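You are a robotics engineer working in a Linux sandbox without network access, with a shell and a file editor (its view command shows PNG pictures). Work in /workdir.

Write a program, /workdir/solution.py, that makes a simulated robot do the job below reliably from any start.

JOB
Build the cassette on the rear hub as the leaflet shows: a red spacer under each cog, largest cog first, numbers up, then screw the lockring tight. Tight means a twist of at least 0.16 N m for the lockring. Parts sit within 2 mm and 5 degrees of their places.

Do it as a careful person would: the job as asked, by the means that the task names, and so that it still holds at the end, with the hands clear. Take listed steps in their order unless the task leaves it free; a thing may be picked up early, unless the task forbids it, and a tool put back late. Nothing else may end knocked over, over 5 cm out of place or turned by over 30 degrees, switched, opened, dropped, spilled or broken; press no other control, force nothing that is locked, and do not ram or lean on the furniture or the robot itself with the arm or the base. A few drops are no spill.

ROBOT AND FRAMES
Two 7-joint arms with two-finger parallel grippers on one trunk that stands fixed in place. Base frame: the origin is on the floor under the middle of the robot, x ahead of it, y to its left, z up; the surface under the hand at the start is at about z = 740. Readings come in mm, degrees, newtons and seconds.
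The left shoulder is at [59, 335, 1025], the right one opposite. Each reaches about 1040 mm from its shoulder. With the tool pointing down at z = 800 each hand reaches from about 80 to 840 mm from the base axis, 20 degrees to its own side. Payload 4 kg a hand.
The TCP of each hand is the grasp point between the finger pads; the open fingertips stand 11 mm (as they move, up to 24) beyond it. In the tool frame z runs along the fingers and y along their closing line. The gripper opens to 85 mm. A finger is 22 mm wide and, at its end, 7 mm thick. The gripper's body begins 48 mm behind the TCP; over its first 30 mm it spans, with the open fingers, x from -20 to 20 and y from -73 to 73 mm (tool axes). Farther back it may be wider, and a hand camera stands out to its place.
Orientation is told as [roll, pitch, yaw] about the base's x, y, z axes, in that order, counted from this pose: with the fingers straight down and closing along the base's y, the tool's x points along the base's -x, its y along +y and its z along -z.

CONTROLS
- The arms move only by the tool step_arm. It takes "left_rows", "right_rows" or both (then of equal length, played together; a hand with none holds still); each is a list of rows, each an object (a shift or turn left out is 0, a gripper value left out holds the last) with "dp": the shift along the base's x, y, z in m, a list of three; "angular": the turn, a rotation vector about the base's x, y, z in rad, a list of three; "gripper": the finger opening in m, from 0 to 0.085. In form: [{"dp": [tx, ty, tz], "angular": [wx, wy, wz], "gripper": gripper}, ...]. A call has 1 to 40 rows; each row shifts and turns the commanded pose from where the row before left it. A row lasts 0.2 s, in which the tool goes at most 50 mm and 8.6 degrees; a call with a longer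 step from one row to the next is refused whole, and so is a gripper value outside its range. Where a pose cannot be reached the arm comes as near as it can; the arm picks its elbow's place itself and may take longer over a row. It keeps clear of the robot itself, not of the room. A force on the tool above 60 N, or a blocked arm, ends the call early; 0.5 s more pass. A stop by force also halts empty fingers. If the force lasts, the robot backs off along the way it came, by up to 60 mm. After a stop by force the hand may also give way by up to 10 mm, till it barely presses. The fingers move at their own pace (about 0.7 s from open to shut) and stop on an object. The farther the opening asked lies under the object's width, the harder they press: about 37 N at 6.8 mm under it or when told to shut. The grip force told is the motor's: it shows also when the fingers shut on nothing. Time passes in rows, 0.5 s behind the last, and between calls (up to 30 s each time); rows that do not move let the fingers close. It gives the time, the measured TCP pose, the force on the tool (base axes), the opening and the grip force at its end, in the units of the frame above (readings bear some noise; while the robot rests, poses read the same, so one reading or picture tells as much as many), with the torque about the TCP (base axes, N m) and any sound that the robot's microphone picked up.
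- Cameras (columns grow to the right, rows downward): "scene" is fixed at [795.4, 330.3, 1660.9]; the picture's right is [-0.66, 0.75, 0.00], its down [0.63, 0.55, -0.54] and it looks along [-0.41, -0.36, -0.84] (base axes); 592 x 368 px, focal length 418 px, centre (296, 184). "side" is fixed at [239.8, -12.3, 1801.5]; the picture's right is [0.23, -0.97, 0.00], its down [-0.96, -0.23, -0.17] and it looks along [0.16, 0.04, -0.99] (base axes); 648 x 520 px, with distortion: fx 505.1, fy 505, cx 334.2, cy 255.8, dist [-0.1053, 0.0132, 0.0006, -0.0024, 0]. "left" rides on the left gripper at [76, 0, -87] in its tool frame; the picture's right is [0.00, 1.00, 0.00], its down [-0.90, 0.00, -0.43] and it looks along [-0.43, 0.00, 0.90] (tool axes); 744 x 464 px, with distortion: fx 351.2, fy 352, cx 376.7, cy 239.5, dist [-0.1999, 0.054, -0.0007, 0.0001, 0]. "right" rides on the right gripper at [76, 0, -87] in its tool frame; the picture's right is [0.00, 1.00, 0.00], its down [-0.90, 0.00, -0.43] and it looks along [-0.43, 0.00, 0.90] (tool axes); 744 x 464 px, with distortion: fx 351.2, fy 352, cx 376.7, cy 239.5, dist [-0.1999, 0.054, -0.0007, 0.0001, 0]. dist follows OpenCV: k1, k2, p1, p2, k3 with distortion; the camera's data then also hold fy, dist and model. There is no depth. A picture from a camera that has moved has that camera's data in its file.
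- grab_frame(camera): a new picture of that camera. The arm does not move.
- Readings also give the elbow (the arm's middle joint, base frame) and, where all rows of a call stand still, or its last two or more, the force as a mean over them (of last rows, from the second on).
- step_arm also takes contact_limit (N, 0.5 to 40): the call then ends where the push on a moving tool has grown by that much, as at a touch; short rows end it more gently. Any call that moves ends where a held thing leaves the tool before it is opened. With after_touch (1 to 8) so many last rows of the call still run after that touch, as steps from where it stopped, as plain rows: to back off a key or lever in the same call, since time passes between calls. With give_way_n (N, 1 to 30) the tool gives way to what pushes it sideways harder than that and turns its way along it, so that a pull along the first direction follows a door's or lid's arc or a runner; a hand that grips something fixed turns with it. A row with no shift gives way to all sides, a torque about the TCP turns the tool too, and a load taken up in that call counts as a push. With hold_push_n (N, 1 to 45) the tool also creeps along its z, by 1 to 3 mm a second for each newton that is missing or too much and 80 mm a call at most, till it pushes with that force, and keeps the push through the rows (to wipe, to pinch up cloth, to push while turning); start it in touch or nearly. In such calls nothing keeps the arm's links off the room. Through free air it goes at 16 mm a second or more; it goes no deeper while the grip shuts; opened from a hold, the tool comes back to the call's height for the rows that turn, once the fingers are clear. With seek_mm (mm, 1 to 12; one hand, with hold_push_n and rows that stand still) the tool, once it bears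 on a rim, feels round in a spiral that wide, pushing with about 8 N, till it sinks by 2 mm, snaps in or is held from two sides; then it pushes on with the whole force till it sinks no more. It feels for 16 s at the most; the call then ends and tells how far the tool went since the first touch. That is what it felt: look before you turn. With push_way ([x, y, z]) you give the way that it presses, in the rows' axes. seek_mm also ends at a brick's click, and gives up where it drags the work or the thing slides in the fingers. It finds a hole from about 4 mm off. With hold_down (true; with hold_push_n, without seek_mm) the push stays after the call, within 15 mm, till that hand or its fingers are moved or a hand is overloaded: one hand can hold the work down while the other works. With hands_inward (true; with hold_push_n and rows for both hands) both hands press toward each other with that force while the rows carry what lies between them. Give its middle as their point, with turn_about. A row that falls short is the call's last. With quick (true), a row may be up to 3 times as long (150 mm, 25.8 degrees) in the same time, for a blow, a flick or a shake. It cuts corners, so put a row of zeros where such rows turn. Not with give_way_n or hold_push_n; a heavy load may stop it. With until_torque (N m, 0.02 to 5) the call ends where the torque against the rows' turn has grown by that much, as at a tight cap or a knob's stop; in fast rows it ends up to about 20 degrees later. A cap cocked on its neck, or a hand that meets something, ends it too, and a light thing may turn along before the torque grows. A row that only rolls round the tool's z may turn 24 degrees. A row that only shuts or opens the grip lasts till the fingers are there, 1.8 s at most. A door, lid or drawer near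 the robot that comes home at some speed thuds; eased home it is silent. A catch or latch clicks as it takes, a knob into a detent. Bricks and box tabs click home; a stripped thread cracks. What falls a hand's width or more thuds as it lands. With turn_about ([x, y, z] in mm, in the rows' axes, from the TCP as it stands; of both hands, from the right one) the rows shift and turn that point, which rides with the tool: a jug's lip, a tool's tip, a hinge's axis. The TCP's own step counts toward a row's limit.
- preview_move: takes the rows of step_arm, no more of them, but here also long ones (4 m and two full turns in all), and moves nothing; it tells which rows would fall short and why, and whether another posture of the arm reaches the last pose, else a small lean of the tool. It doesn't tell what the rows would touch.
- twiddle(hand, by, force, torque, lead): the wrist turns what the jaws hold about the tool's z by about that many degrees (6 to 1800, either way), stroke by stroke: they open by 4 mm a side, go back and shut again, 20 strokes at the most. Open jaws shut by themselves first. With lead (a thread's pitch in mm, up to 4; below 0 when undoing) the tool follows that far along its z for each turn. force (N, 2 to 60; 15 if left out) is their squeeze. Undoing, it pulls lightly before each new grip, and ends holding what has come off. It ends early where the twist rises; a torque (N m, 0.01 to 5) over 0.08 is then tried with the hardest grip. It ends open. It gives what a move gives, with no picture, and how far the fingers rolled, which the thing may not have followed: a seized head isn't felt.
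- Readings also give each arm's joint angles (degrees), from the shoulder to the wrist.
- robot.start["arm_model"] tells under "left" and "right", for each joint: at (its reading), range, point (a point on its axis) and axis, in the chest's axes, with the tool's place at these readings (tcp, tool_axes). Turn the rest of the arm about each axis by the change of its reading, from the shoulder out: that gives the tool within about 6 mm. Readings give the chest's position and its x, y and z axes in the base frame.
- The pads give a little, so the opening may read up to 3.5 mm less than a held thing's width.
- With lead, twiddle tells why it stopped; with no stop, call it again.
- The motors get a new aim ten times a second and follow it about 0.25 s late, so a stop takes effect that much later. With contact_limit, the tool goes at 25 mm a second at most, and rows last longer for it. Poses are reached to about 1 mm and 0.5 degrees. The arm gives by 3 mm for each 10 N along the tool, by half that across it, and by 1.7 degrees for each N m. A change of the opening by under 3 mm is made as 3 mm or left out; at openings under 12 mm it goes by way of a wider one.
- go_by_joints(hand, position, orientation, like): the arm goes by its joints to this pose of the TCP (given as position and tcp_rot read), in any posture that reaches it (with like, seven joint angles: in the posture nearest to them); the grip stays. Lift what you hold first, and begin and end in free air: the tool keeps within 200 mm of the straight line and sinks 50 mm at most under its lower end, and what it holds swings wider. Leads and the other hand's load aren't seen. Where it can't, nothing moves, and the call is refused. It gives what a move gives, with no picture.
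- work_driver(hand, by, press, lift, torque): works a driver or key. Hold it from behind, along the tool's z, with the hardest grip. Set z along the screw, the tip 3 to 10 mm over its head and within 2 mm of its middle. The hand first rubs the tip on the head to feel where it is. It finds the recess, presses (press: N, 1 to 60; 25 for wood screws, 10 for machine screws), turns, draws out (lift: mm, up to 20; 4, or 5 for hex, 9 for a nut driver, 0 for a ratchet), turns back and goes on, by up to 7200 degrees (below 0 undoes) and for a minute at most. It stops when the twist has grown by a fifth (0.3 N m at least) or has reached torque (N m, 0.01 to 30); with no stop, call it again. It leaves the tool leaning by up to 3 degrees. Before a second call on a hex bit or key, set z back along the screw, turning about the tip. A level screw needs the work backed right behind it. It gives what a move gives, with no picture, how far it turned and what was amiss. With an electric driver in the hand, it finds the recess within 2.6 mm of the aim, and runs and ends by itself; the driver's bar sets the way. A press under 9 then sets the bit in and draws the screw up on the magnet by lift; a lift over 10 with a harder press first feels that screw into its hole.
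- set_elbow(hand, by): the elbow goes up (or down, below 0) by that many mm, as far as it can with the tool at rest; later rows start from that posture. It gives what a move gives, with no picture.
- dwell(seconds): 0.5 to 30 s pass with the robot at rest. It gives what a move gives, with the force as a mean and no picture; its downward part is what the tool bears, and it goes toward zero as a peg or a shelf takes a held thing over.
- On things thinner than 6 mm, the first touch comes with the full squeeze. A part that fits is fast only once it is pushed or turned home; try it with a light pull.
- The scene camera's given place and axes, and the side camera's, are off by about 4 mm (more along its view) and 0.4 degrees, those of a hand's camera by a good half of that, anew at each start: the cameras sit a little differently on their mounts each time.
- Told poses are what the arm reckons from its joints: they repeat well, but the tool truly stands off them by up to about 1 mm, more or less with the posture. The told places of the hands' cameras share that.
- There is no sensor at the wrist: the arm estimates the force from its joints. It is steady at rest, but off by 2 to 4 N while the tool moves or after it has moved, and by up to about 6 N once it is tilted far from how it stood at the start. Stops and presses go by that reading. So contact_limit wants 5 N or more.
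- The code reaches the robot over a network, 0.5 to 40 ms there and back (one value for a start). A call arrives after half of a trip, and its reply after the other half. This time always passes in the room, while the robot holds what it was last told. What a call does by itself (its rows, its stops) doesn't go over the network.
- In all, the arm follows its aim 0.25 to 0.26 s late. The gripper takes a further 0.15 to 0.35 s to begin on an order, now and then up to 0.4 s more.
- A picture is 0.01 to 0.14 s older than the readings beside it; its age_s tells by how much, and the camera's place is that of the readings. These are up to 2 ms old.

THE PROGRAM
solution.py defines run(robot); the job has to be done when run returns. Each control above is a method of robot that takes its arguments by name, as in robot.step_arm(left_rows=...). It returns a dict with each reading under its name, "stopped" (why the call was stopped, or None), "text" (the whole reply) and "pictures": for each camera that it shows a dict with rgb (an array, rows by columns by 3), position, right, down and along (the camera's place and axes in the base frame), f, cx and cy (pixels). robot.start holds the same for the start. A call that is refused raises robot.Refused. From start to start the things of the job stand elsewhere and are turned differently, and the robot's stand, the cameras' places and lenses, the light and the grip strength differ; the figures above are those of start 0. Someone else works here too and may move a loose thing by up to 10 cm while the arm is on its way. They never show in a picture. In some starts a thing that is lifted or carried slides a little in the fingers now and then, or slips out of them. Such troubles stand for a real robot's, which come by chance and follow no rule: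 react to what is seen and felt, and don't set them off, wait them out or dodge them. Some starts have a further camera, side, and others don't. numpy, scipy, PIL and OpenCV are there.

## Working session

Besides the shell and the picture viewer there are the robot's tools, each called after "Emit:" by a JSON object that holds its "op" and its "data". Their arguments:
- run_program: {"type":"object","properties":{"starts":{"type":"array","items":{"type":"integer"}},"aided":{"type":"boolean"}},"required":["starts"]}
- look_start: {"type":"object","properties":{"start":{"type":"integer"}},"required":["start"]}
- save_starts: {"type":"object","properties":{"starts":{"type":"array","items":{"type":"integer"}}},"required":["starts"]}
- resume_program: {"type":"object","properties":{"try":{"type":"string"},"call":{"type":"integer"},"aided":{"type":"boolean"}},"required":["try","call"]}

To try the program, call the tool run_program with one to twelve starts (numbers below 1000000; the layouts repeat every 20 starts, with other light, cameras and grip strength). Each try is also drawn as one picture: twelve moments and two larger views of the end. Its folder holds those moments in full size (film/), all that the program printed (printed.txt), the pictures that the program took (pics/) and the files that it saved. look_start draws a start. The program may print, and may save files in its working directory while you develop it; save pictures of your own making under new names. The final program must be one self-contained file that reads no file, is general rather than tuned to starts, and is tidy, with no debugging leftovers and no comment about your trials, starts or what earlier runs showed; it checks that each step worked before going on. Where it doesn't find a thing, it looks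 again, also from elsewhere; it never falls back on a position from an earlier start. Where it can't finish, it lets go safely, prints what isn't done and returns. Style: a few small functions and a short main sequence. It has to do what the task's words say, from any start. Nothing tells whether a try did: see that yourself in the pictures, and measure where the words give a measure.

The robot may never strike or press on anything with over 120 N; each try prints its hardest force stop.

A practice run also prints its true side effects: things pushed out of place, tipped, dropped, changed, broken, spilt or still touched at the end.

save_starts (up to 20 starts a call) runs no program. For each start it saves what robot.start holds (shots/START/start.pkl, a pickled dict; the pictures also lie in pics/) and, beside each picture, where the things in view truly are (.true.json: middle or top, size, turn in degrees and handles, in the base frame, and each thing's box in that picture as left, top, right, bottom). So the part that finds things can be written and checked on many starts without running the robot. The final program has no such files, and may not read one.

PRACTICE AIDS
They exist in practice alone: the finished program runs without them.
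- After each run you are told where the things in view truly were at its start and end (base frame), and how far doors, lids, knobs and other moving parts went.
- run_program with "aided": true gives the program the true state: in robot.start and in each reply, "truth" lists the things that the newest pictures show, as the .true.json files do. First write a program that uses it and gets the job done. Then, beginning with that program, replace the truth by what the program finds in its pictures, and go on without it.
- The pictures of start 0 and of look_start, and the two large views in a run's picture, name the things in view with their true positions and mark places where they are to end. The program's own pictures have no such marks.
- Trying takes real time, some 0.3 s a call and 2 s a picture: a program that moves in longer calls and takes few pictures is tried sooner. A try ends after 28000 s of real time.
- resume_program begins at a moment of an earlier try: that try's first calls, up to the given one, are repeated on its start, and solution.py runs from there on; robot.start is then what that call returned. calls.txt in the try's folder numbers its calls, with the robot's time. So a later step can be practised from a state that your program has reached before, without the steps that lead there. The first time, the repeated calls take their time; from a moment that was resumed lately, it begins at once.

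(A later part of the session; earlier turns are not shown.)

```bash
cd /workdir && wc -l src/* && cat src/a_head.py src/b_shapes.py src/c_vision.py src/d_hand.py
```

```text
   69 src/a_head.py
   62 src/b_shapes.py
  134 src/c_vision.py
  163 src/d_hand.py
  221 src/e_find.py
  143 src/f_grasp.py
  382 src/g_steps.py
 1174 total
"""Build a bicycle cassette on the rear hub: eight spacers, eight cogs and the lockring.

Lengths are in mm, angles in degrees, and poses are 4 x 4 matrices in the base frame.
A part's frame lies in the middle of its upper face; a cog's number is on its -x side.
"""
from collections import namedtuple
from contextlib import suppress
from itertools import chain, product

import cv2
import numpy as np
from scipy.optimize import least_squares
from scipy.spatial.transform import Rotation

TABLE_Z = 744.0           # top of the kit's mat, roughly; measured once the hub is found
TOOTH_COUNTS = (21, 19, 17, 16, 15, 14, 13, 12)
# Heights on the hub, from the end of its axle.
CAP_TOP, SPLINE_TOP, SPLINE_SEAT, STAND_FOOT = -4.3, -6.0, -42.0, -150.0
# How far behind the hub, in the kit's frame, the lockring's post and the leaflet stand.
LOCKRING_POST, LEAFLET_FOOT = 117.0, 182.0
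SPACER_THICKNESS = 2.62
WIDE_OPEN = 85.0
WEDGE_OFFSET = 20.0       # how far off its middle the jaws wedge a cog that is wider than they open
SHALLOW_GRIP, DEEP_GRIP = 4.4, 8.5      # how far the fingertips go past the middle of a rim
TIGHT_TWIST = 0.17        # N m, with a margin over the 0.16 asked for
BORE_RADIUS = 16.85
LYING_LEVEL = (8, 8, 8, .01, .01)       # slack of a fit that keeps a part from tilting
UP = np.array([0.0, 0.0, 1.0])


class Trouble(Exception):
    """A step did not work."""


# ---------------------------------------------------------------- poses

def frame(position=(0, 0, 0), axes=np.eye(3)):
    pose = np.eye(4)
    pose[:3, :3], pose[:3, 3] = axes, position
    return pose


def shift(x=0.0, y=0.0, z=0.0):
    return frame((x, y, z))


def turn(order, *angles):
    return frame(axes=Rotation.from_euler(order, np.squeeze(angles), degrees=True).as_matrix())


def heading(way):
    """The level frame whose x runs along a direction."""
    return turn('z', np.degrees(np.arctan2(way[1], way[0])))


def apply(pose, points):
    """Points of a frame (or of a stack of frames) in the parent frame."""
    return points @ np.swapaxes(pose[..., :3, :3], -1, -2) + pose[..., None, :3, 3]


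def tilt_of(pose):
    return np.degrees(np.arccos(np.minimum(np.abs(pose[..., 2, 2]), 1)))


def spokes(count):
    angles = np.arange(count) * 2 * np.pi / count
    return np.column_stack([np.cos(angles), np.sin(angles), np.zeros(count)])


# ---------------------------------------------------------------- the parts

def circle(radius, side, wall=0.0, z=0.0, count=48):
    """Edge rows (point, normal away from the material, depth of the wall below it)."""
    out = spokes(count)
    return np.column_stack([out * radius + UP * z, out * side, np.full(count, wall)])


def cog_edges(teeth, pitch_radius):
    """Edge rows of a cog for a half-inch chain with a bore of nine splines."""
    half = np.array([[2.2, -3.25, -.57, .82], [3.55, -1.65, -.9, .44], [4.5, .5, -.93, .37]])
    gullet = np.vstack([half, half * [-1, 1, -1, 1], [0, -3.9, 0, 1]])
    rows = np.zeros((len(gullet), 7))
    rows[:, [0, 1, 3, 4]] = gullet * [1, -1, 1, -1] - [0, pitch_radius, 0, 0]

    def around(rows, count, phase=0.0):
        turns = [turn('z', (k + phase) * 360 / count)[:3, :3] for k in range(count)]
        return np.vstack([np.column_stack([rows[:, :3] @ t.T, rows[:, 3:6] @ t.T, rows[:, 6]])
                          for t in turns])

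    tip = np.array([[0, -pitch_radius - 2.5, 0, 0, -1, 0, 0]])
    return np.vstack([around(rows, teeth), around(tip, teeth, .5), circle(BORE_RADIUS, -1)])


class Part:
    """A ring-shaped part: its looks, its size, and where it was last seen."""

    def __init__(self, name, look, edges, radius, band, thickness, teeth=0):
        self.name, self.look, self.edges = name, look, edges
        self.radius, self.band, self.thickness, self.teeth = radius, band, thickness, teeth
        self.spins = [turn('z', k * 120 / teeth) for k in (0, -1, 1)] if teeth else [np.eye(4)]
        self.too_wide = 2 * radius > WIDE_OPEN
        self.pose, self.home = None, None         # where it is, and where it stood in the kit
        self.keyed = False                        # whether its number was seen
        self.tried, self.doubted = [], []         # grasps tried, places where it was not

    @property
    def is_home(self):
        return np.linalg.norm((self.pose - self.home)[:3, 3]) < 9


def cog(teeth):
    pitch_radius = 6.35 / np.sin(np.pi / teeth)
    return Part(f'{teeth}T cog', 'bright', cog_edges(teeth, pitch_radius), pitch_radius + 2,
                (17.1, pitch_radius - 4.1), 1.8, teeth)


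def spacer(number):
    edges = np.vstack([circle(20.5, 1, 2.4), circle(17.75, -1, 2.4)])
    return Part(f'spacer {number}', 'red', edges, 20.5, (17.75, 20.5), SPACER_THICKNESS)


def lockring():
    edges = np.vstack([circle(20.2, 1, 3.8), circle(11.1, -1, 8, count=24)])
    return Part('lockring', 'dark', edges, 20, (10.6, 20), 10)


def axle_cap():
    edges = np.vstack([circle(8.3, 1, 1.65), circle(4.7, -1, -3.4)])
    return Part('hub', 'bright', edges, 8.5, (5, 8.5), 3)


# ---------------------------------------------------------------- seeing

class Picture:
    """A camera picture, with maps that are high on metal, red, dark, green and blue things."""

    def __init__(self, shot, mount_error=np.eye(4)):
        axes = np.column_stack([shot['right'], shot['down'], shot['along']])
        self.told = frame(shot['position'], axes)
        self.pose = self.told @ mount_error
        self.focal = np.array([shot['f'], shot.get('fy', shot['f'])])
        self.centre = np.array([shot['cx'], shot['cy']])
        self.dist = shot.get('dist', np.zeros(5))
        rgb = cv2.GaussianBlur(shot['rgb'].astype(np.float32), (0, 0), .6)
        r, g, b = np.log(rgb + .4 * np.median(rgb)).transpose(2, 0, 1)
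        self.maps = {'bright': (r + 2 * b) / 3, 'red': r - g, 'dark': r + 1.5 * b - 3 * g,
                     'green': g - np.maximum(r, b), 'blue': b - (r + g) / 2}

    def pixels(self, points):
        local = (points - self.pose[:3, 3]) @ self.pose[:3, :3]
        x, y = np.moveaxis(local[..., :2] / np.maximum(local[..., 2:], 1), -1, 0)
        k1, k2, p1, p2, k3 = self.dist
        r2 = np.minimum(x * x + y * y, 2.5)
        radial = 1 + r2 * (k1 + r2 * (k2 + r2 * k3))
        bent = [x * radial + 2 * p1 * x * y + p2 * (r2 + 2 * x * x),
                y * radial + 2 * p2 * x * y + p1 * (r2 + 2 * y * y)]
        return np.stack(bent, -1) * self.focal + self.centre

    def read(self, look, pixels):
        """A map's values at some pixels; outside the picture it goes on as at the border."""
        table = pixels.reshape(-1, pixels.shape[-2], 2).astype(np.float32)
        values = [cv2.remap(self.maps[look], table[i:i + 30000], None, cv2.INTER_LINEAR,
                            borderMode=cv2.BORDER_REPLICATE) for i in range(0, len(table), 30000)]
        return np.vstack(values).reshape(pixels.shape[:-1])

    def plan_view(self, look, middle, half, cell):
        """The map as seen from straight above on a level square, and that square's points."""
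        steps = np.arange(-half, half + cell / 2, cell)
        grid = np.stack(np.meshgrid(steps, steps, 0, indexing='ij'), -1)[:, :, 0] + middle
        pixels = self.pixels(grid)
        inside = ((pixels > 0) & (pixels < self.maps[look].shape[::-1])).all(-1)
        return np.where(inside, self.read(look, pixels), np.median(self.maps[look])), grid


def ring_spots(picture, part, middle, half, count):
    """The places near a point that look most like a ring of the part's colour and size."""
    cell = part.band[0] / 11
    view, grid = picture.plan_view(part.look, middle, half + 1.3 * part.radius, cell)
    band = cv2.dilate(view, np.ones((3, 3)))
    radii = np.array([np.mean(part.band), .5 * part.band[0], 1.3 * part.radius]) / cell
    score = 0
    for way in spokes(16)[:, :2]:
        on, inside, outside = (np.roll(layer, -np.round(way * radius).astype(int), (0, 1))
                               for layer, radius in zip((band, view, view), radii))
        score = score + np.tanh(3 * (on - inside)) + np.tanh(3 * (on - outside))
    score = cv2.GaussianBlur(score, (0, 0), 1)
    peaks = (score == cv2.dilate(score, np.ones((9, 9))))
    peaks &= np.abs(grid - middle).max(-1) <= half
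    return grid[peaks][np.argsort(-score[peaks])[:count]]


def edge_steps(picture, part, poses, reach):
    """For each pose and edge point: how sharply the map falls across it, at 13 offsets."""
    points = apply(poses, part.edges[:, :3])
    normals = apply(poses, part.edges[:, 3:6]) - poses[:, None, :3, 3]
    axis = poses[:, None, :3, 2]
    sight = points - picture.pose[:3, 3]
    wall_shows = (sight * normals).sum(-1) * (sight * axis).sum(-1) > 0
    points = points - axis * (wall_shows * part.edges[:, 6])[..., None]
    here = picture.pixels(points)
    per_mm = picture.pixels(points + normals) - here
    pixel = np.linalg.norm(sight, axis=-1).mean() / picture.focal[0]
    offsets = np.linspace(-4 / 3, 4 / 3, 17) * max(reach, 2.5 * pixel)
    values = picture.read(part.look, here[:, :, None] + per_mm[:, :, None] * offsets[:, None])
    across = np.cross(np.cross(axis, normals), sight)
    across /= np.linalg.norm(across, axis=-1, keepdims=True)
    return values[..., :-4] - values[..., 4:], offsets[2:-2], points, normals, across


def fit(pictures, part, guesses, slack=(8, 8, 8, 25, 25), reach=4.0):
    """Draw each guessed pose onto the part's edges; gives the best pose and its match (0 to 1).

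    slack tells how far the guesses may be off: along x, y, z and about x, y.
    """
    poses = start = np.array(guesses).reshape(-1, 4, 4)
    poses, swell = poses.copy(), np.zeros((len(poses), 1))
    spin_slack = 30 if part.teeth else .1
    stiffness = np.diag(np.r_[slack[:3], np.radians([*slack[3:], spin_slack]), 1] ** -2.0)
    for span in reach * np.array([1, 1, .8, .6, .5, .4, .3, .25, .2, .2, .2]):
        turned = Rotation.from_matrix(poses[:, :3, :3] @ start[:, :3, :3].transpose(0, 2, 1))
        drift = np.hstack([(poses - start)[:, :3, 3], turned.as_rotvec(), swell])
        matrix, pull = stiffness, -drift @ stiffness
        for picture in pictures:
            steps, offsets, points, normals, across = edge_steps(picture, part, poses, span)
            sharp = np.maximum(steps, 1e-4) ** 3 * np.exp(-(offsets / offsets[-1]) ** 2)
            found = sharp @ offsets / sharp.sum(-1) - swell
            weight = 8 * np.clip(steps.max(-1) / .25, 0, 1) ** 2
            weight = weight / (offsets[-1] ** 2 + (2.5 * found) ** 2)
            slope = (across * normals).sum(-1, keepdims=True)
            rows = np.dstack([across, np.cross(points - poses[:, None, :3, 3], across), slope])
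            matrix = matrix + np.einsum('sni,sn,snj->sij', rows, weight, rows, optimize=True)
            pull = pull + np.einsum('sni,sn->si', rows, weight * found * slope[..., 0])
        step = np.linalg.solve(matrix, pull[..., None])[..., 0]
        poses[:, :3, :3] = Rotation.from_rotvec(step[:, 3:6]).as_matrix() @ poses[:, :3, :3]
        poses[:, :3, 3] += step[:, :3]
        swell = swell + step[:, 6:]
    match = np.mean([edge_match(picture, part, poses) for picture in pictures], 0)
    best = np.argmax(match - tilt_of(poses) / 400)
    return poses[best], match[best]


def edge_match(picture, part, poses):
    steps = edge_steps(picture, part, poses, 1.2)[0]
    own = steps[..., 5:8].max(-1) - .5 * np.maximum(steps[..., [0, -1]].max(-1), 0)
    return np.clip(own / .12, 0, 1).mean(-1)


def read_number(picture, part, pose):
    """A cog's pose turned by whole teeth to where its number is, or None if none shows."""
    height = min(6.8, .8 * (part.band[1] - part.band[0]) - .45)
    text = np.zeros((40, 140), np.uint8)
    for left, letter in zip((30, 56, 87), f'{part.teeth}T'):
        cv2.putText(text, letter, (left, 34), cv2.FONT_HERSHEY_SIMPLEX, 1.35, 255, 4)
    cell = height / 32
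    blur = np.linalg.norm(pose[:3, 3] - picture.pose[:3, 3]) / picture.focal[0] / cell
    text = -cv2.GaussianBlur(text.astype(np.float32), (0, 0), max(blur, 2))[8:34, 14:126]
    down, right = np.mgrid[-17:17, -62:62] * cell
    patch = np.stack([.1 - np.mean(part.band) - down, -right, 0 * down], -1)
    poses = [pose @ turn('z', k * 360 / part.teeth) for k in range(part.teeth)]
    scores = [cv2.matchTemplate(picture.read('bright', picture.pixels(apply(p, patch))), text,
                                cv2.TM_CCOEFF_NORMED).max() for p in poses]
    note('number', part.name, np.sort(scores)[-2:], np.argmax(scores))
    return poses[np.argmax(scores)] if max(scores) > .76 else None


# ---------------------------------------------------------------- the hands

TOOL_DOWN = turn('y', 180)
ARM_REACH, WRIST_TO_TCP = 715.0, 310.0


def finger_reach(opening):
    """How far the fingertips stand beyond the TCP; they swing forward as they shut."""
    return .89 * np.sqrt(57.15 ** 2 - (min(opening, WIDE_OPEN) / 2 - 4.9) ** 2) - 27.3


class Hand:
    """One arm with its gripper and camera."""

    def __init__(self, robot, side):
        self.robot, self.side, self.reply = robot, side, robot.start
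        self.sign = 1 if side == 'left' else -1
        self.shoulder = np.add(robot.start['chest position'],
                               robot.start['arm_model'][side]['point'][1])
        self.mount_error = np.eye(4)
        self.hub = None          # the end of the axle, as this arm reckons it
        self.load = None         # pose of the held part in the tool frame

    def reading(self, name):
        return self.reply[f'{self.side}_{name}']

    @property
    def pose(self):
        return shift(*self.reading('position')) @ turn('xyz', self.reading('tcp_rot')) @ TOOL_DOWN

    def look(self):
        shot = self.robot.grab_frame(camera=self.side)['pictures'][self.side]
        return Picture(shot, self.mount_error)

    def stretch(self, pose):
        return np.linalg.norm(pose[:3, 3] - WRIST_TO_TCP * pose[:3, 2] - self.shoulder)

    def bearing(self, point):
        return np.degrees(np.arctan2(*(point[:2] - self.shoulder[:2])[::-1]))

    def lean_and_roll(self, pose):
        """The tool's lean as a rotation vector, and its roll (0 to 360) from the wrist's stop."""
        axis = np.cross(UP, -pose[:3, 2])
        lean = axis / max(np.linalg.norm(axis), 1e-9) * np.arccos(np.clip(-pose[2, 2], -1, 1))
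        level = Rotation.from_rotvec(-lean).as_matrix() @ (pose @ TOOL_DOWN)[:3, :3]
        yaw = np.degrees(np.arctan2(level[1, 0], level[0, 0]))
        return lean, (yaw - self.bearing(pose[:3, 3])) % 360

    def leaning(self, pose, offset=np.eye(4)):
        """A pose with an offset, tipped toward the shoulder as far as the reach demands."""
        way = self.bearing(pose[:3, 3])
        for lean in range(0, 40, 2):
            tipped = frame(pose[:3, 3], (turn('zyz', -way, -lean, way) @ pose)[:3, :3]) @ offset
            if self.stretch(tipped) < ARM_REACH:
                break
        return tipped

    def down_at(self, point, roll, offset=np.eye(4)):
        upright = shift(*point) @ turn('z', roll + self.bearing(point)) @ TOOL_DOWN
        return self.leaning(upright, offset)

    def above(self, pose):
        """A pose drawn back along the fingers to above everything on the bench."""
        climb = max(0, self.hub[2, 3] + 45 - pose[2, 3])
        return self.leaning(pose @ shift(z=-climb / max(-pose[2, 2], .3)))

    def rows(self, goals, step, turn_step=7.5):
        """Rows from the present pose through the goals, round the way that the wrist can go."""
        rows, start = [], self.pose
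        lean, roll = self.lean_and_roll(start)
        roll += 360 * round((180 - self.sign * self.reading('joint angles')[6] - roll) / 360)
        for goal in goals:
            new_lean, new_roll = self.lean_and_roll(goal)
            if abs((new_roll - roll + 180) % 360 - 180) < 20:
                new_roll += 360 * round((roll - new_roll) / 360)
            yaws = roll + self.bearing(start[:3, 3]), new_roll + self.bearing(goal[:3, 3])
            way = goal[:3, 3] - start[:3, 3]
            angle = abs(yaws[1] - yaws[0]) + np.degrees(np.linalg.norm(new_lean - lean))
            count = int(max(np.linalg.norm(way) / step, angle / turn_step)) + 1
            leans = Rotation.from_rotvec(np.linspace(lean, new_lean, count + 1))
            spins = Rotation.from_rotvec(np.outer(np.radians(np.linspace(*yaws, count + 1)), UP))
            turns = leans * spins
            rows += [{'dp': (way / count / 1000).tolist(), 'angular': w.tolist()}
                     for w in (turns[1:] * turns[:-1].inv()).as_rotvec()]
            start, lean, roll = goal, new_lean, new_roll
        return rows

    def play(self, rows, **options):
        """Play rows; tells whether a touch ended them early."""
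        for first in range(0, len(rows), 40):
            self.reply = self.robot.step_arm(**{f'{self.side}_rows': rows[first:first + 40]},
                                             **options)
            stopped = self.reply['stopped']
            if not stopped:
                continue
            if 'left the tool' in stopped and self.load is not None:
                self.load = None
                raise Trouble('it slipped out of the fingers')
            if 'left the tool' not in stopped and not options:
                raise Trouble(stopped)
            return 'left the tool' not in stopped
        return False

    def can_reach(self, goals):
        rows = self.rows(goals, 150, 30)[:40]
        return 'fall short' not in self.robot.preview_move(**{f'{self.side}_rows': rows})['text']

    def move(self, goal, opening=None, step=None):
        for _ in range(3):
            rows = self.rows([goal], step or (45 if self.load is None else 25))
            if opening is not None:
                rows[0]['gripper'] = min(opening, WIDE_OPEN) / 1000
            self.play(rows + [{}])
            if np.linalg.norm((self.pose - goal)[:3, 3]) < 6:
                return
        raise Trouble(f'the {self.side} hand fell short of its goal')

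    def feel(self, goal, step=4.0, force=8.0):
        """Move slowly toward a pose; tells whether something was touched on the way."""
        return self.play(self.rows([goal], step, 4), contact_limit=force)

    def grip(self, opening):
        """Open or shut the jaws, going on where rubbing fingertips end the call early."""
        for _ in range(3):
            self.play([{'gripper': float(np.clip(opening, 0, WIDE_OPEN)) / 1000}, {}, {}])
            if not self.reply['stopped']:
                return

    def rise(self):
        if self.pose[2, 3] < self.hub[2, 3] + 40:
            self.move(self.above(self.pose))

    def travel(self, goal, opening=None):
        """Go to a pose over the top of things, unless it is close by."""
        ahead = np.linalg.inv(self.pose) @ goal
        if np.hypot(*ahead[:2, 3]) > 15 or np.trace(ahead[:3, :3]) < 2.96:
            self.rise()
            if goal[2, 3] < self.hub[2, 3] + 40:
                self.move(self.above(goal), opening)
        self.move(goal, opening)

    def is_twisted(self, limit):
        """Whether rolling the hand has dragged the elbow round, toward the shoulder's stops."""
        _, raised, swung, *_ = self.reading('joint angles')
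        return abs(swung) > limit or raised < -limit / 4

    def park(self):
        """Go aside and bring the elbow back up over the arm."""
        x, y, z = self.hub[:3, 3]
        place = np.array([max(x - 130, 430), y + 380 * self.sign, z + 160])
        roll = np.clip(self.lean_and_roll(self.pose)[1], 40, 320)
        with suppress(Trouble):
            if np.linalg.norm(self.pose[:3, 3] - place) > 30:
                self.travel(self.down_at(place, roll))
        with suppress(self.robot.Refused):
            if self.is_twisted(30) and self.pose[2, 3] > z + 120:
                first, last = -self.sign * self.bearing(place), self.sign * (180 - roll)
                self.reply = self.robot.go_by_joints(
                    hand=self.side, position=self.reading('position'),
                    orientation=self.reading('tcp_rot'),
                    like=[float(angle) for angle in (first, 20, 0, 80, 0, 80, last)])
```

```bash
cd /workdir && cat src/e_find.py src/f_grasp.py src/g_steps.py; cat dev.py build.sh final.sh lg.sh
```

```text
# ---------------------------------------------------------------- finding the hub and the parts

class Bench:
    """What is known of the work: the hands, the parts in building order, the kit's posts."""

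    def __init__(self, robot):
        self.robot = robot
        self.hands = [Hand(robot, 'left'), Hand(robot, 'right')]
        self.loose = [part for k, teeth in enumerate(TOOTH_COUNTS)
                      for part in (spacer(k + 1), cog(teeth))] + [lockring()]
        self.built, self.posts = [], []
        self.hand = self.hands[0]

    @property
    def hub(self):
        return self.hands[0].hub

    def use(self, hand):
        """Make this the working hand, and clear the other out of its way."""
        self.hands[hand is self.hands[0]].park()
        if hand.is_twisted(60):
            hand.park()
        self.hand = hand
        return hand

    def upright_hand(self):
        """Work with a hand that reaches the hub with its fingers straight down."""
        over = self.hub @ shift(z=60) @ TOOL_DOWN
        return self.use(min(self.hands, key=lambda hand: (max(hand.stretch(over), ARM_REACH),
                                                          hand is not self.hand)))

    def height(self, part):
        """How far a part's lower face is over the mat."""
        return part.pose[2, 3] - part.thickness - self.hub[2, 3] - STAND_FOOT

    def seat(self, part):
        """The height, from the axle's end, of the next part's lower face once it is on."""
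        if part.look == 'dark':
            return SPLINE_TOP - 1.5
        return SPLINE_SEAT + sum(done.thickness for done in self.built)

    def top_cog(self, part):
        """The height of the cog that the fingertips meet when they put the next part on."""
        return self.seat(part) - SPACER_THICKNESS * bool(part.teeth)


def stand_place(pictures):
    """Roughly where the hub's blue stand is: the bluest spot with green mat all round it."""
    score = 0
    for picture in pictures:
        (green, grid), (blue, _) = (picture.plan_view(look, np.array([550, 0, TABLE_Z]), 500, 4)
                                    for look in ('green', 'blue'))
        score = score + (cv2.blur((blue > .15) * 1.0, (19, 19))
                         * cv2.blur((green > .08) * 1.0, (55, 55)) ** 2)
    return grid[np.unravel_index(np.argmax(score), score.shape)]


def see_cap(picture, hub, half=0):
    """The hub's pose as the bright cap on its axle shows it, or None."""
    cap, guess = axle_cap(), hub @ shift(z=CAP_TOP)
    spots = ring_spots(picture, cap, guess[:3, 3], half, 4) if half else [guess[:3, 3]]
    pose, match = fit([picture], cap, [frame(spot, hub[:3, :3]) for spot in spots],
                      (4, 4, .01, .01, .01), 2.5)
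    note('cap', pose, match)
    return frame(pose[:3, 3] - UP * CAP_TOP, hub[:3, :3]) if match > .6 else None


def view_axle(hand):
    """Pictures of the axle from all round, each with the pixel at the middle of its cap."""
    sights = []
    for roll, aside, height in ((40, 0, 110), (40, -60, 50), (40, 0, 40), (180, 0, 40),
                                (180, 30, 130), (320, 0, 40)):
        roll = 180 + (roll - 180) * hand.sign
        hand.move(hand.down_at(hand.hub[:3, 3], roll, shift(aside, 0, -height)), WIDE_OPEN)
        picture = hand.look()
        hub = see_cap(picture, hand.hub, 12 if sights else 45)
        if hub is not None:
            sights.append((picture, picture.pixels(hub[:3, 3] + UP * CAP_TOP)))
            hand.hub = hub
        elif not sights:
            break
    if len(sights) < 5:
        raise Trouble('the hub was not found')
    return sights


def adjust(hand, sights, *touched):
    """Make the hub's place and the camera's error agree with the sights and touched heights."""
    def misfit(values):
        hand.mount_error = shift(*values[3:6]) @ turn('xyz', values[6:])
        errors = [values[3:6] / 2.5, values[6:] / .25, [(values[2] - z) / .1 for z in touched]]
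        for picture, pixel in sights:
            picture.pose = picture.told @ hand.mount_error
            errors.append((picture.pixels(values[:3] + UP * CAP_TOP) - pixel) / .5)
        return np.concatenate(errors)

    found = least_squares(misfit, np.r_[hand.hub[:3, 3], np.zeros(6)]).x
    note('calibration', found, misfit(found)[6:])
    hand.hub[:3, 3] = found[:3]
    hand.mount_error = shift(*found[3:6]) @ turn('xyz', found[6:])


def calibrate(hand):
    """Find the hub and the camera's place on its mount: view the axle all round, then touch it."""
    sights = view_axle(hand)
    adjust(hand, sights)
    above = hand.down_at(hand.hub[:3, 3], 180 + 140 * hand.sign, shift(z=-finger_reach(0) - 12))
    hand.grip(0)
    hand.move(above)
    if not hand.feel(above @ shift(z=20), 1, 5):
        raise Trouble('the axle was not felt')
    adjust(hand, sights, (hand.pose @ shift(z=finger_reach(0)))[2, 3] - .08 * tilt_of(above))
    hand.rise()


def find_hub(bench):
    """Find the hub for both hands; if it is not where it seemed to be, look again from above."""
    pictures = [Picture(shot) for shot in bench.robot.start['pictures'].values()]
    for retry in bench.hands + [None]:
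        for hand in bench.hands:
            hand.hub, hand.mount_error = shift(*stand_place(pictures) - UP * STAND_FOOT), np.eye(4)
        try:
            calibrate(bench.use(bench.hands[1]))
            bench.hands[0].hub = bench.hands[1].hub.copy()
            return calibrate(bench.use(bench.hands[0]))
        except Trouble:
            if retry is None:
                raise
            bench.use(retry).travel(retry.down_at(np.array([400, 100 * retry.sign, 1130]),
                                                  180 - 145 * retry.sign))
            pictures = [retry.look()]


def lying_ways(part):
    """Turns that a part may have when it lies flat or leans on something."""
    leans = [turn('zyz', -way, tilt, way) for tilt, count in ((0, 1), (18, 6), (36, 10))
             for way in np.arange(count) * 360 / count]
    return np.array([lean @ spin for lean in leans for spin in part.spins])


def plausible(bench, part, pose):
    """Whether a part can rest there: on the bench or the hub, and not where another part is."""
    x, y, z = pose[:3, 3] - bench.hub[:3, 3]
    on_hub = np.hypot(x, y) < 50 and bench.seat(part) - 1 < z < 25
    on_bench = STAND_FOOT - 12 < z < STAND_FOOT + 45 and np.hypot(x, y) > 30
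    taken = [other.pose[:3, 3] for other in bench.loose if other is not part
             and other.look == part.look and other.pose is not None]
    return (on_hub or on_bench) and all(np.linalg.norm(pose[:2, 3] - p[:2]) > 14 for p in taken)


def sightings(bench, picture, part, fussy):
    """Where a part may be in a picture of the kit, as (merit, pose); fussy keeps to the mat."""
    middle = bench.hub[:3, 3]
    spots = list(ring_spots(picture, part, middle + UP * (STAND_FOOT + 12), 330, 14))
    for height in (0, bench.seat(part) + part.thickness):
        spots += list(ring_spots(picture, part, middle + UP * height, 35, 1))
    for spot in spots:
        pose, match = fit([picture], part, shift(*spot) @ lying_ways(part), reach=5)
        bore = picture.pixels(apply(pose, spokes(12) * .6 * part.band[0]))
        on_mat = np.sort(picture.read('green', bore))[-4] > .06
        away = np.linalg.norm(pose[:2, 3] - middle[:2])
        match -= .15 * sum(np.linalg.norm((pose - old)[:2, 3]) < 14 for old in part.doubted)
        if match > .62 and (not fussy or (match > .8 and (on_mat or away < 30))):
            yield match - away / 1000, pose


def overviews(bench):
    """Pictures of the kit, first from afar, then of each corner and from other sides."""
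    for x, y, distance, roll in ((-10, 90, 430, 35), (110, 130, 300, 35), (-130, 150, 300, 35),
                                 (0, 60, 280, 270), (20, 250, 380, 100), (60, 40, 300, 130)):
        for hand in bench.hands:
            target = bench.hub[:3, 3] + [x, y * hand.sign, STAND_FOOT]
            offset = shift(.36 * distance - 76, 0, 87 - .93 * distance)
            with suppress(Trouble):
                bench.use(hand).travel(hand.down_at(target, 180 + (roll - 180) * hand.sign, offset),
                                       WIDE_OPEN)
            yield hand.look()


def survey(bench):
    """Look over the kit till every loose part has a place; gives the pictures that it took."""
    pictures, views = [], overviews(bench)
    while missing := [part for part in bench.loose if part.pose is None]:
        pictures.append(next(views, None))
        if pictures[-1] is None:
            raise Trouble('not found: ' + ', '.join(part.name for part in missing))
        kinds = {(part.look, part.teeth): part for part in missing}
        seen = {kind: list(sightings(bench, pictures[-1], part, fussy=len(pictures) <= 6))
                for kind, part in kinds.items()}
        offers = [(*offer, part) for part in missing for offer in seen[part.look, part.teeth]]
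        for _, pose, part in sorted(offers, key=lambda offer: -offer[0]):
            if part.pose is None and plausible(bench, part, pose):
                part.pose = pose
                note('found', part.name, pose, _)
    return pictures


def take_stock(bench):
    """Find every part. Raised ones stand on posts, and the cogs lie keyed as the hub is."""
    pictures = survey(bench)
    spacers = [part for part in bench.loose if part.look == 'red']
    places = sorted((part.pose for part in spacers),
                    key=lambda pose: np.hypot(*(pose - bench.hub)[:2, 3]))
    for part, pose in zip(spacers, places[:1] + places[:0:-1]):     # the handiest ones go on last
        part.pose = pose
    for part in bench.loose:
        part.home = shift(*part.pose[:3, 3])
    bench.posts = [(part.pose, 22 if part.teeth else 17) for part in bench.loose[:-1]
                   if bench.height(part) > 5]
    cogs, keyed = [part for part in bench.loose if part.teeth], []
    for picture in chain(pictures, overviews(bench)):
        poses = [read_number(picture, part, fit([picture], part, part.pose)[0]) for part in cogs]
        keyed += [pose[:2, 0] for pose in poses if pose is not None]
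        if len(keyed) >= 5:
            for hand in bench.hands:
                hand.hub = shift(*hand.hub[:3, 3]) @ heading(np.median(keyed, axis=0))
            note('stock', bench.hub, len(keyed))
            return
    raise Trouble('the numbers on the cogs could not be read')


# ---------------------------------------------------------------- choosing a grasp

Grasp = namedtuple('Grasp', 'hand tool width on_mat firm')


def obstacles(bench, part):
    """Points near a part: on the hub and its stand, the posts, the leaflets and the other parts."""
    def disc(pose, radius, z=0.0):
        return apply(pose, np.vstack([spokes(int(r) + 1) * r + UP * z
                                      for r in np.arange(radius, 0, -10)]))

    hub, mat = bench.hub, bench.hub @ shift(z=STAND_FOOT)
    clouds = [disc(mat, 48, 6), disc(hub, 9), disc(hub, 17, SPLINE_TOP)]
    clouds += [disc(hub, 30, z) for z in np.arange(SPLINE_SEAT - 1, STAND_FOOT, -15)]
    clouds += [disc(pose, radius, -2) for pose, radius in bench.posts]
    clouds += [disc(mat @ shift(LOCKRING_POST), 13, 11)]
    clouds += [disc(other.pose, other.radius) for other in bench.built + bench.loose
               if other is not part and other.pose is not None]
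    clouds += [apply(mat, np.array([[LEAFLET_FOOT + .6 * z, y, z] for z in range(0, 260, 20)
                                    for y in range(-500, 500, 20)]))]
    points = np.vstack(clouds)
    return points[np.linalg.norm(points - part.pose[:3, 3], axis=1) < 260]


def hand_blocks(width):
    """The gripper as blocks (x from, x to, |y| from, |y| to, front z) that reach back along z."""
    half, tips = min(width + 10, WIDE_OPEN) / 2, finger_reach(width)
    return np.array([[-11, 11, min(width, WIDE_OPEN) / 2, half + 8, tips],
                     [-14, 14, half, half + 20, tips - 22], [-20, 20, -99, 62 + half / 4, -32],
                     [-52, 40, -99, 40, -66], [40, 92, -99, 16, -68], [-50, 85, -99, 50, -135]])


def clearance(tool, blocks, points):
    """The least room between the hand and some points, all along its way in."""
    x, y, z = apply(np.linalg.inv(tool), points).T[:, :, None]
    x0, x1, y0, y1, front = blocks.T
    return np.max([x0 - x, x - x1, y0 - abs(y), abs(y) - y1, z - front], 0).min()


def lowest(tool, blocks):
    corners = [(x, side * y1, front) for x0, x1, _, y1, front in blocks
               for x in (x0, x1) for side in (-1, 1)]
    return apply(tool, np.array(corners))[:, 2].min()


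def grip_depth(bench, part):
    """How far past the middle of its rim to take a part, so that it still gets onto the splines."""
    if part.look == 'dark':
        return 6
    room = SPLINE_TOP - 4.5 - bench.top_cog(part) + part.thickness / 2
    return np.clip(room, SHALLOW_GRIP, DEEP_GRIP)


def grasps(part, face, style, depth):
    """Ways to take a part whose upper face is given: (tool pose, width, lean).

    It is taken 'across', 'pinched' between bore and rim, or 'wedged' in jaws too narrow for it.
    With no depth to reach into, as at a cog that lies flat, the corners of leaning pads bite.
    """
    count, place, width = part.teeth or 18, np.eye(4), 2 * part.radius - .3
    leans, corner = ((0, -10, 10, -20, 20, -30, 30), 0) if depth else ((45, 30), 9.8)
    if style == 'wedged':
        place, leans = shift(WEDGE_OFFSET), leans[:5]
    if style == 'pinched':
        inner = 13 if depth else 16.2
        place, width = shift(y=(part.radius + inner) / 2), part.radius - inner
    rim = face @ shift(z=-min(part.thickness, 4) / 2)
    for spin, lean in product(np.arange(count) * 360 / count, leans):
        bite = depth - 8 * abs(np.sin(np.radians(lean))) * (0 < depth < DEEP_GRIP)
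        for flip in (0, 180) if part.teeth % 2 or style == 'pinched' else (0,):
            across = place @ turn('z', flip) if style == 'pinched' else turn('z', flip) @ place
            tool = rim @ turn('z', spin) @ across @ turn('y', lean) @ TOOL_DOWN
            yield tool @ shift(corner, 0, bite - finger_reach(width)), width, lean


def grasp_styles(bench, part):
    """The ways and depths in which the part can be taken where it lies."""
    depth = grip_depth(bench, part)
    if part.is_home or not part.teeth:
        return [('wedged' if part.too_wide else 'across', depth)]
    flat = bench.height(part) < 3
    styles = [('pinched', 0 if flat else SHALLOW_GRIP), ('across', 0 if flat else depth)]
    return styles[:1] if part.too_wide else styles


def first_lift(on_mat):
    """How far a part goes straight up: off its peg, or from the mat to over the posts."""
    return shift(z=24 if on_mat else 8)


def crowding(tool, width, points, on_mat=False):
    """A cost for a pose in which the hand has little room."""
    blocks, lifted = hand_blocks(width), first_lift(on_mat) @ tool
    room = min(clearance(tool, blocks, points), clearance(lifted, blocks, points))
< truncated lines 316-463 >
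...rt to the other hand, which takes it from its other face."""
    giver, taker = bench.hand, bench.hands[bench.hand is bench.hands[0]]
    meeting = turn('x', -90 * giver.sign) @ TOOL_DOWN
    askew = np.degrees((meeting @ giver.load)[0, 2]) * giver.sign
    meeting = shift(470, 0, 1060) @ turn('z', askew / 2) @ meeting
    face = meeting @ giver.load @ shift(z=-part.thickness) @ turn('y', 180)
    tool, width, _ = receiving_grasp(bench, part, face, meeting)
    note('meeting', meeting, tool, face)
    giver.move(meeting @ shift(z=-100))
    taker.move(tool @ shift(z=-100), width + 12)
    giver.move(meeting)
    taker.move(tool @ shift(z=-30))
    taker.feel(tool, 2)
    taker.grip(width - 11)
    note('taken', taker.pose, giver.pose, taker.reading('finger_gap'), taker.reading('contact_force'))
    if abs(taker.reading('finger_gap') - width) < 3.5:
        taker.load, giver.load, bench.hand = np.linalg.inv(taker.pose) @ face, None, taker
    empty = giver if bench.hand is taker else taker
    empty.grip(empty.reading('finger_gap') + 12)
    empty.move(empty.pose @ shift(z=-100), step=20)
    empty.park()
    bench.hand.move(bench.hand.down_at(bench.hub[:3, 3] + UP * 90, 180 - 145 * bench.hand.sign))
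    see_load(bench.hand, part)


def set_down(bench, part):
    """If the part is still held, put it back on its post."""
    hand, options = bench.hand, []
    if hand.load is None:
        return
    part.pose, width = part.home, hand.reading('finger_gap')
    points = obstacles(bench, part)
    for spin in range(0, 360, 20):
        tool = part.home @ turn('z', spin) @ np.linalg.inv(hand.load)
        route = [hand.above(tool), tool]
        options.append((crowding(tool, width, points) + awkwardness(bench, hand, route), route,
                        Grasp(hand, tool, width, False, False)))
    with suppress(Trouble):
        tool = handiest(bench, options).tool
        hand.travel(shift(z=30) @ tool)
        hand.feel(shift(z=3) @ tool, 3)
    with suppress(Trouble):
        if hand.load is not None:
            hand.feel(shift(z=TABLE_Z - hand.pose[2, 3]) @ hand.pose, 2, 5)
    let_go(hand)


def fetch(bench, part):
    """Get the part firmly into a hand, number up. A frail grip only takes it back to its post."""
    for _ in range(3):
        firm = pick(bench, part)
        if not part.keyed and (firm or part.too_wide):
            see_load(bench.hand, part)
            if not part.keyed:
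                turn_over(bench, part)
                firm = not part.too_wide
        if firm and part.keyed:
            return
        set_down(bench, part)
    raise Trouble('it cannot be got into the hand with its number up')


# ---------------------------------------------------------------- putting on

def see_load(hand, part):
    """Measure how the part sits in the fingers, where it may have slid; gives the picture."""
    picture, tool = hand.look(), hand.pose
    pivot = shift(*hand.load[:3, 3])
    guesses = [tool @ shift(x, 0, z) @ pivot @ turn('y', pitch) @ np.linalg.inv(pivot) @ hand.load
               for x, z, pitch in product((0, -6, 6), (0, -6, 6), (0, -14, 14, -30, 30))]
    pose, match = fit([picture], part, [guess @ spin for guess in guesses for spin in part.spins])
    note('load', np.linalg.inv(tool @ hand.load) @ pose, match)
    if match < .4:
        raise Trouble('it is not seen in the fingers')
    ray = (pose - picture.pose)[:3, 3] / np.linalg.norm((pose - picture.pose)[:3, 3])
    farther = (pose - tool @ hand.load)[:3, 3] @ ray
    pose = shift(*-ray * np.clip(farther / 2, -.8, .8)) @ pose      # one view tells distance poorly
    numbered = read_number(picture, part, pose) if part.teeth else None
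    hand.load = np.linalg.inv(tool) @ (pose if numbered is None else numbered)
    part.keyed |= numbered is not None
    return picture


def over_hub(hand, part, height, aside=(0, 0)):
    """The tool pose that holds the part square over the hub, its lower face at that height."""
    return hand.hub @ shift(*aside, height + part.thickness) @ np.linalg.inv(hand.load)


def line_up(hand, part):
    """Bring the held part over the axle and correct by the camera till the two are in line."""
    height = 40 if part.look == 'dark' else .5
    hand.travel(over_hub(hand, part, max(height, 25)))
    for _ in range(3):
        hand.feel(over_hub(hand, part, height))
        hub = see_cap(see_load(hand, part), hand.hub)
        hand.hub = hand.hub if hub is None else hub
        error = np.linalg.inv(hand.pose) @ over_hub(hand, part, height)
        if np.linalg.norm(error[:3, 3]) < 2.5 and np.trace(error[:3, :3]) > 2.997:
            return
        hand.feel(over_hub(hand, part, height + 8))


def held_pose(hand):
    """The held part's pose in the hub's frame."""
    return np.linalg.inv(hand.hub) @ hand.pose @ hand.load


def depth_on(hand, part):
    """How far the held part's lower face is under the splines' ends."""
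    return SPLINE_TOP + part.thickness - held_pose(hand)[2, 3]


def fingers_down(bench, part):
    """Whether the fingertips stand on the cogs that are on the hub already."""
    hand = bench.hand
    tips = lowest(hand.pose, hand_blocks(hand.reading('finger_gap')))
    return tips < hand.hub[2, 3] + bench.top_cog(part) + 1.2


def lower(bench, part, aside=(0, 0)):
    """Feel down with the held part, to a little way along the splines."""
    hand = bench.hand
    for height in (3.5, 2.3, 1.3):
        hand.feel(over_hub(hand, part, SPLINE_TOP + height, aside), 2, 6)
    note('aim', held_pose(hand))
    push = 12 if part.teeth and not part.too_wide else 8
    hand.feel(over_hub(hand, part, max(bench.seat(part) - 2.5, SPLINE_TOP - 7), aside), 1, push)


def is_on(bench, part):
    """Whether the held part has entered the splines, or will when it is let go."""
    hand = bench.hand
    note('depth', depth_on(hand, part), hand.reading('contact_force'), 'tips', fingers_down(bench, part))
    if depth_on(hand, part) < 5.5 or part.too_wide:
        see_load(hand, part)
        note('seen', depth_on(hand, part), held_pose(hand))
    pose, depth = held_pose(hand), depth_on(hand, part)
    will_drop_on = fingers_down(bench, part) and np.hypot(*pose[:2, 3]) < 1.1
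    return (depth > 1.3 or will_drop_on) and tilt_of(pose) < (4 if depth < 9 else 9)


def slide_on(bench, part):
    """Lower the part onto the splines; where it bears on their ends, feel for the way in."""
    hand, can_seek = bench.hand, part.teeth and not part.too_wide
    lower(bench, part)
    for aside in [(0, 0), *spokes(5)[[0, 2, 4, 1, 3], :2] * .8]:
        if part.look == 'dark' or is_on(bench, part):
            break
        if can_seek and tilt_of(held_pose(hand)) < 7 and not fingers_down(bench, part):
            hand.play([{}] * 2, hold_push_n=8, seek_mm=2, push_way=[0, 0, -1])
            note('sought', hand.reply['stopped'])
            if is_on(bench, part):
                break
        if tilt_of(held_pose(hand)) > 4:
            aside = -.7 * heading(held_pose(hand)[:, 2])[:2, 0]      # toward the side that caught
            line_up(hand, part)
        lower(bench, part, aside)
    if depth_on(hand, part) > 4.5:
        rest = SPLINE_TOP - bench.seat(part) - depth_on(hand, part)
        hand.feel(shift(z=-max(rest, 0)) @ hand.pose, 2, 8)
    note('down', depth_on(hand, part), held_pose(hand))


def press_top(hand, opening, force):
    """Press the fingertips down on both sides of the axle; gives the height that they reach."""
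    above = hand.hub @ shift(z=finger_reach(opening) + 10) @ TOOL_DOWN
    hand.travel(above @ shift(z=-10), opening)
    hand.grip(opening)
    hand.feel(above @ shift(z=10 - SPLINE_SEAT), 2, force)
    height = hand.pose[2, 3] - finger_reach(opening) - hand.hub[2, 3]
    note('pressed', height, hand.reading('contact_force'))
    hand.grip(opening + 15)
    hand.rise()
    return height


def looks_seated(bench, part):
    """Whether the camera shows the part level at its place; keeps its pose if it shows at all."""
    hand = bench.upright_hand()
    hand.travel(hand.hub @ shift(z=45) @ TOOL_DOWN, WIDE_OPEN)
    picture = hand.look()
    hub = see_cap(picture, hand.hub)
    seat = (hand.hub if hub is None else hub) @ shift(z=bench.seat(part) + part.thickness)
    pose, match = fit([picture], part, seat, (.3, .3, 4, 3, 3), 2)
    pose = read_number(picture, part, pose) if part.teeth else pose
    note('seated', None if pose is None else np.linalg.inv(seat) @ pose, match)
    part.pose = pose if match > .45 else None
    if part.pose is None:
        return False
    error = np.linalg.inv(seat) @ pose
    return np.linalg.norm(error[:3, 3]) < 2.2 and np.trace(error[:3, :3]) > 2.99


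def is_seated(bench, part, released):
    """Look whether the part lies at its place; if it should and does not, press it down."""
    if looks_seated(bench, part):
        return True
    if part.pose is None and not released:
        return False
    top = press_top(bench.hand, 28 if part.look == 'dark' else 36.5, 12)
    return abs(top + .2 - bench.seat(part) - part.thickness) < 1.2 or looks_seated(bench, part)


def put_on(bench, part):
    """Take one part to its place on the hub; after a mishap, find it again and start over."""
    for _ in range(12):
        survey(bench)
        released = False
        try:
            fetch(bench, part)
            line_up(bench.hand, part)
            slide_on(bench, part)
            released = True
            let_go(bench.hand)
        except (Trouble, bench.robot.Refused) as trouble:
            print(f'{part.name}: {trouble}')
            set_down(bench, part)
        if is_seated(bench, part, released):
            part.pose = bench.hub @ shift(z=bench.seat(part) + part.thickness)
            bench.loose.remove(part)
            bench.built.append(part)
            note('## on the hub:', part.name)
            return
    raise Trouble(f'the {part.name} could not be put on')


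# ---------------------------------------------------------------- tightening

def surround(hand, height):
    """Bring the open fingertips down round the lockring, to a height over the splines' ends."""
    tool = hand.down_at(hand.hub[:3, 3] + UP * (SPLINE_TOP + height + finger_reach(40)), 180)
    hand.travel(tool @ shift(z=-10), 55)
    hand.feel(tool, 2)


def screw(hand, height, degrees):
    surround(hand, height)
    hand.reply = hand.robot.twiddle(hand=hand.side, by=degrees, force=60, torque=.35, lead=1.0)
    note('twiddle', hand.reply['stopped'], hand.pose @ TOOL_DOWN, hand.reading('finger_gap'))


def twist_borne(hand):
    """The twist that the lockring bears in the hardest grip.

    The torque reading drifts, so it is taken with shut and with open fingers alternately.
    """
    surround(hand, .7)
    twists = []
    for opening in (0, 50) * 7:
        hand.grip(opening)
        hand.play([{'angular': [0, 0, -np.radians(1.5)], 'gripper': opening / 1000}] * 3)
        twists.append(hand.reading('ft_torque')[2])
    note('twists', np.median(np.subtract(twists[::2], twists[1::2])), np.mean(twists[::2]) - np.mean(twists[1::2]), np.subtract(twists[::2], twists[1::2]), hand.pose[:3, 3])
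    return np.mean(twists[::2]) - np.mean(twists[1::2])


def tighten(bench):
    """Screw the lockring on till it is down and tight twice running, with a full turn between."""
    hand, was_tight = bench.upright_hand(), False
    screw(hand, 4, 1080)
    for _ in range(8):
        screw(hand, 1.3, 400)
        tight = press_top(hand, 28, 6) < SPLINE_TOP + 7.2 and twist_borne(hand) > TIGHT_TWIST
        if tight and was_tight:
            return
        was_tight = tight
    raise Trouble('the lockring does not come tight')


def run(robot):
    bench = Bench(robot)
    try:
        find_hub(bench)
        take_stock(bench)
        while bench.loose:
            put_on(bench, bench.loose[0])
        tighten(bench)
        print('The cassette is built and the lockring is tight.')
    except (Trouble, robot.Refused) as trouble:
        print(f'Not done, as {trouble}:', *(f'{part.name},' for part in bench.loose), 'tightening.')
    for hand in bench.hands:
        with suppress(Trouble, robot.Refused):
            hand.grip(WIDE_OPEN)
            hand.park()


# ======== dev
import time, pickle, builtins
SPENT = {}; JOINTS = open('joints.txt', 'w'); LOG = open('log.txt', 'w'); TRUTH = []; CLOCK = [0]; NPIC = [0]; T0 = time.time()
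def describe(x):
    if isinstance(x, np.ndarray) and x.shape == (4, 4):
        return '%s/%s' % (np.round(x[:3, 3], 1).tolist(), np.round(Rotation.from_matrix(x[:3, :3]).as_euler('xyz', degrees=True), 1).tolist())
    if isinstance(x, (np.ndarray, float, np.floating)):
        return np.round(np.array(x, float), 2).tolist()
    return x
def note(*a):
    extra = []
    if a[0] in ('examine',) and TRUTH:
        t = min(TRUTH, key=lambda t: np.linalg.norm(np.array(t['centre']) - a[2][:3, 3])); extra = ['TRUE', t['name'][:9], t['centre'], t['yaw'], t['tilt']]
    builtins.print('%5.0f p%d' % (CLOCK[0], NPIC[0]), *[describe(x) for x in a], *extra, file=LOG, flush=True)
def print(*a):
    note('##', *a)
    if not str(a[0]).startswith('on the hub'): builtins.print('%5.0f' % CLOCK[0], *[str(x)[:150] for x in a], flush=True)
class Spy:
    def __init__(s, r): s.r = r; s.start = r.start; s.Refused = r.Refused
    def __getattr__(s, n):
        def f(**k):
            t0 = time.time(); o = getattr(s.r, n)(**k); SPENT[n] = SPENT.get(n, 0) + time.time() - t0
            if n == 'grab_frame': NPIC[0] += 1
            if 'clock' in o: CLOCK[0] = o['clock']
            if 'left_joint angles' in o and n != 'grab_frame':
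                builtins.print('%5.0f %s' % (CLOCK[0], n[:5]), *['%s %s J %s E %s' % (h[0], np.round(o[h + '_position']).astype(int).tolist(), np.round(o[h + '_joint angles']).astype(int).tolist(), np.round(o[h + '_elbow']).astype(int).tolist()) for h in ('left', 'right')], (o['stopped'] or '')[:90], file=JOINTS, flush=True)
            if o.get('truth'):
                t = o['truth']; TRUTH[:] = t.get('things', t) if isinstance(t, dict) else t
            if n == 'preview_move' and 'fall short' in o['text']: note('preview', o['text'][:200].replace('\n', ' '))
            return o
        return f
_run = run
def run(robot):
    _run(Spy(robot)); builtins.print('sim %.0f s, real %.0f s, %d pictures' % (CLOCK[0], time.time() - T0, NPIC[0]), {k: round(v) for k, v in SPENT.items()})
#!/bin/bash
# usage: build.sh [dev tail]
cd /workdir; cat src/[a-z]_*.py $1 > solution.py; python -c "import ast;ast.parse(open('solution.py').read())"; wc -l solution.py
#!/bin/bash
# the program without its notes
cd /workdir; cat src/[a-z]_*.py | grep -v -E '^\s*note\(' > ${1:-solution.py}
python -c "import ast;ast.parse(open('${1:-solution.py}').read())"; wc -l ${1:-solution.py}; grep -n 'note\b' ${1:-solution.py}
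#!/bin/bash
# compact log: lg.sh RUNGLOB
for r in runs/$1; do echo "== $r"; grep -v -E " (number|cap|calibration) " $r/log.txt | cut -c1-${2:-150}; done
```

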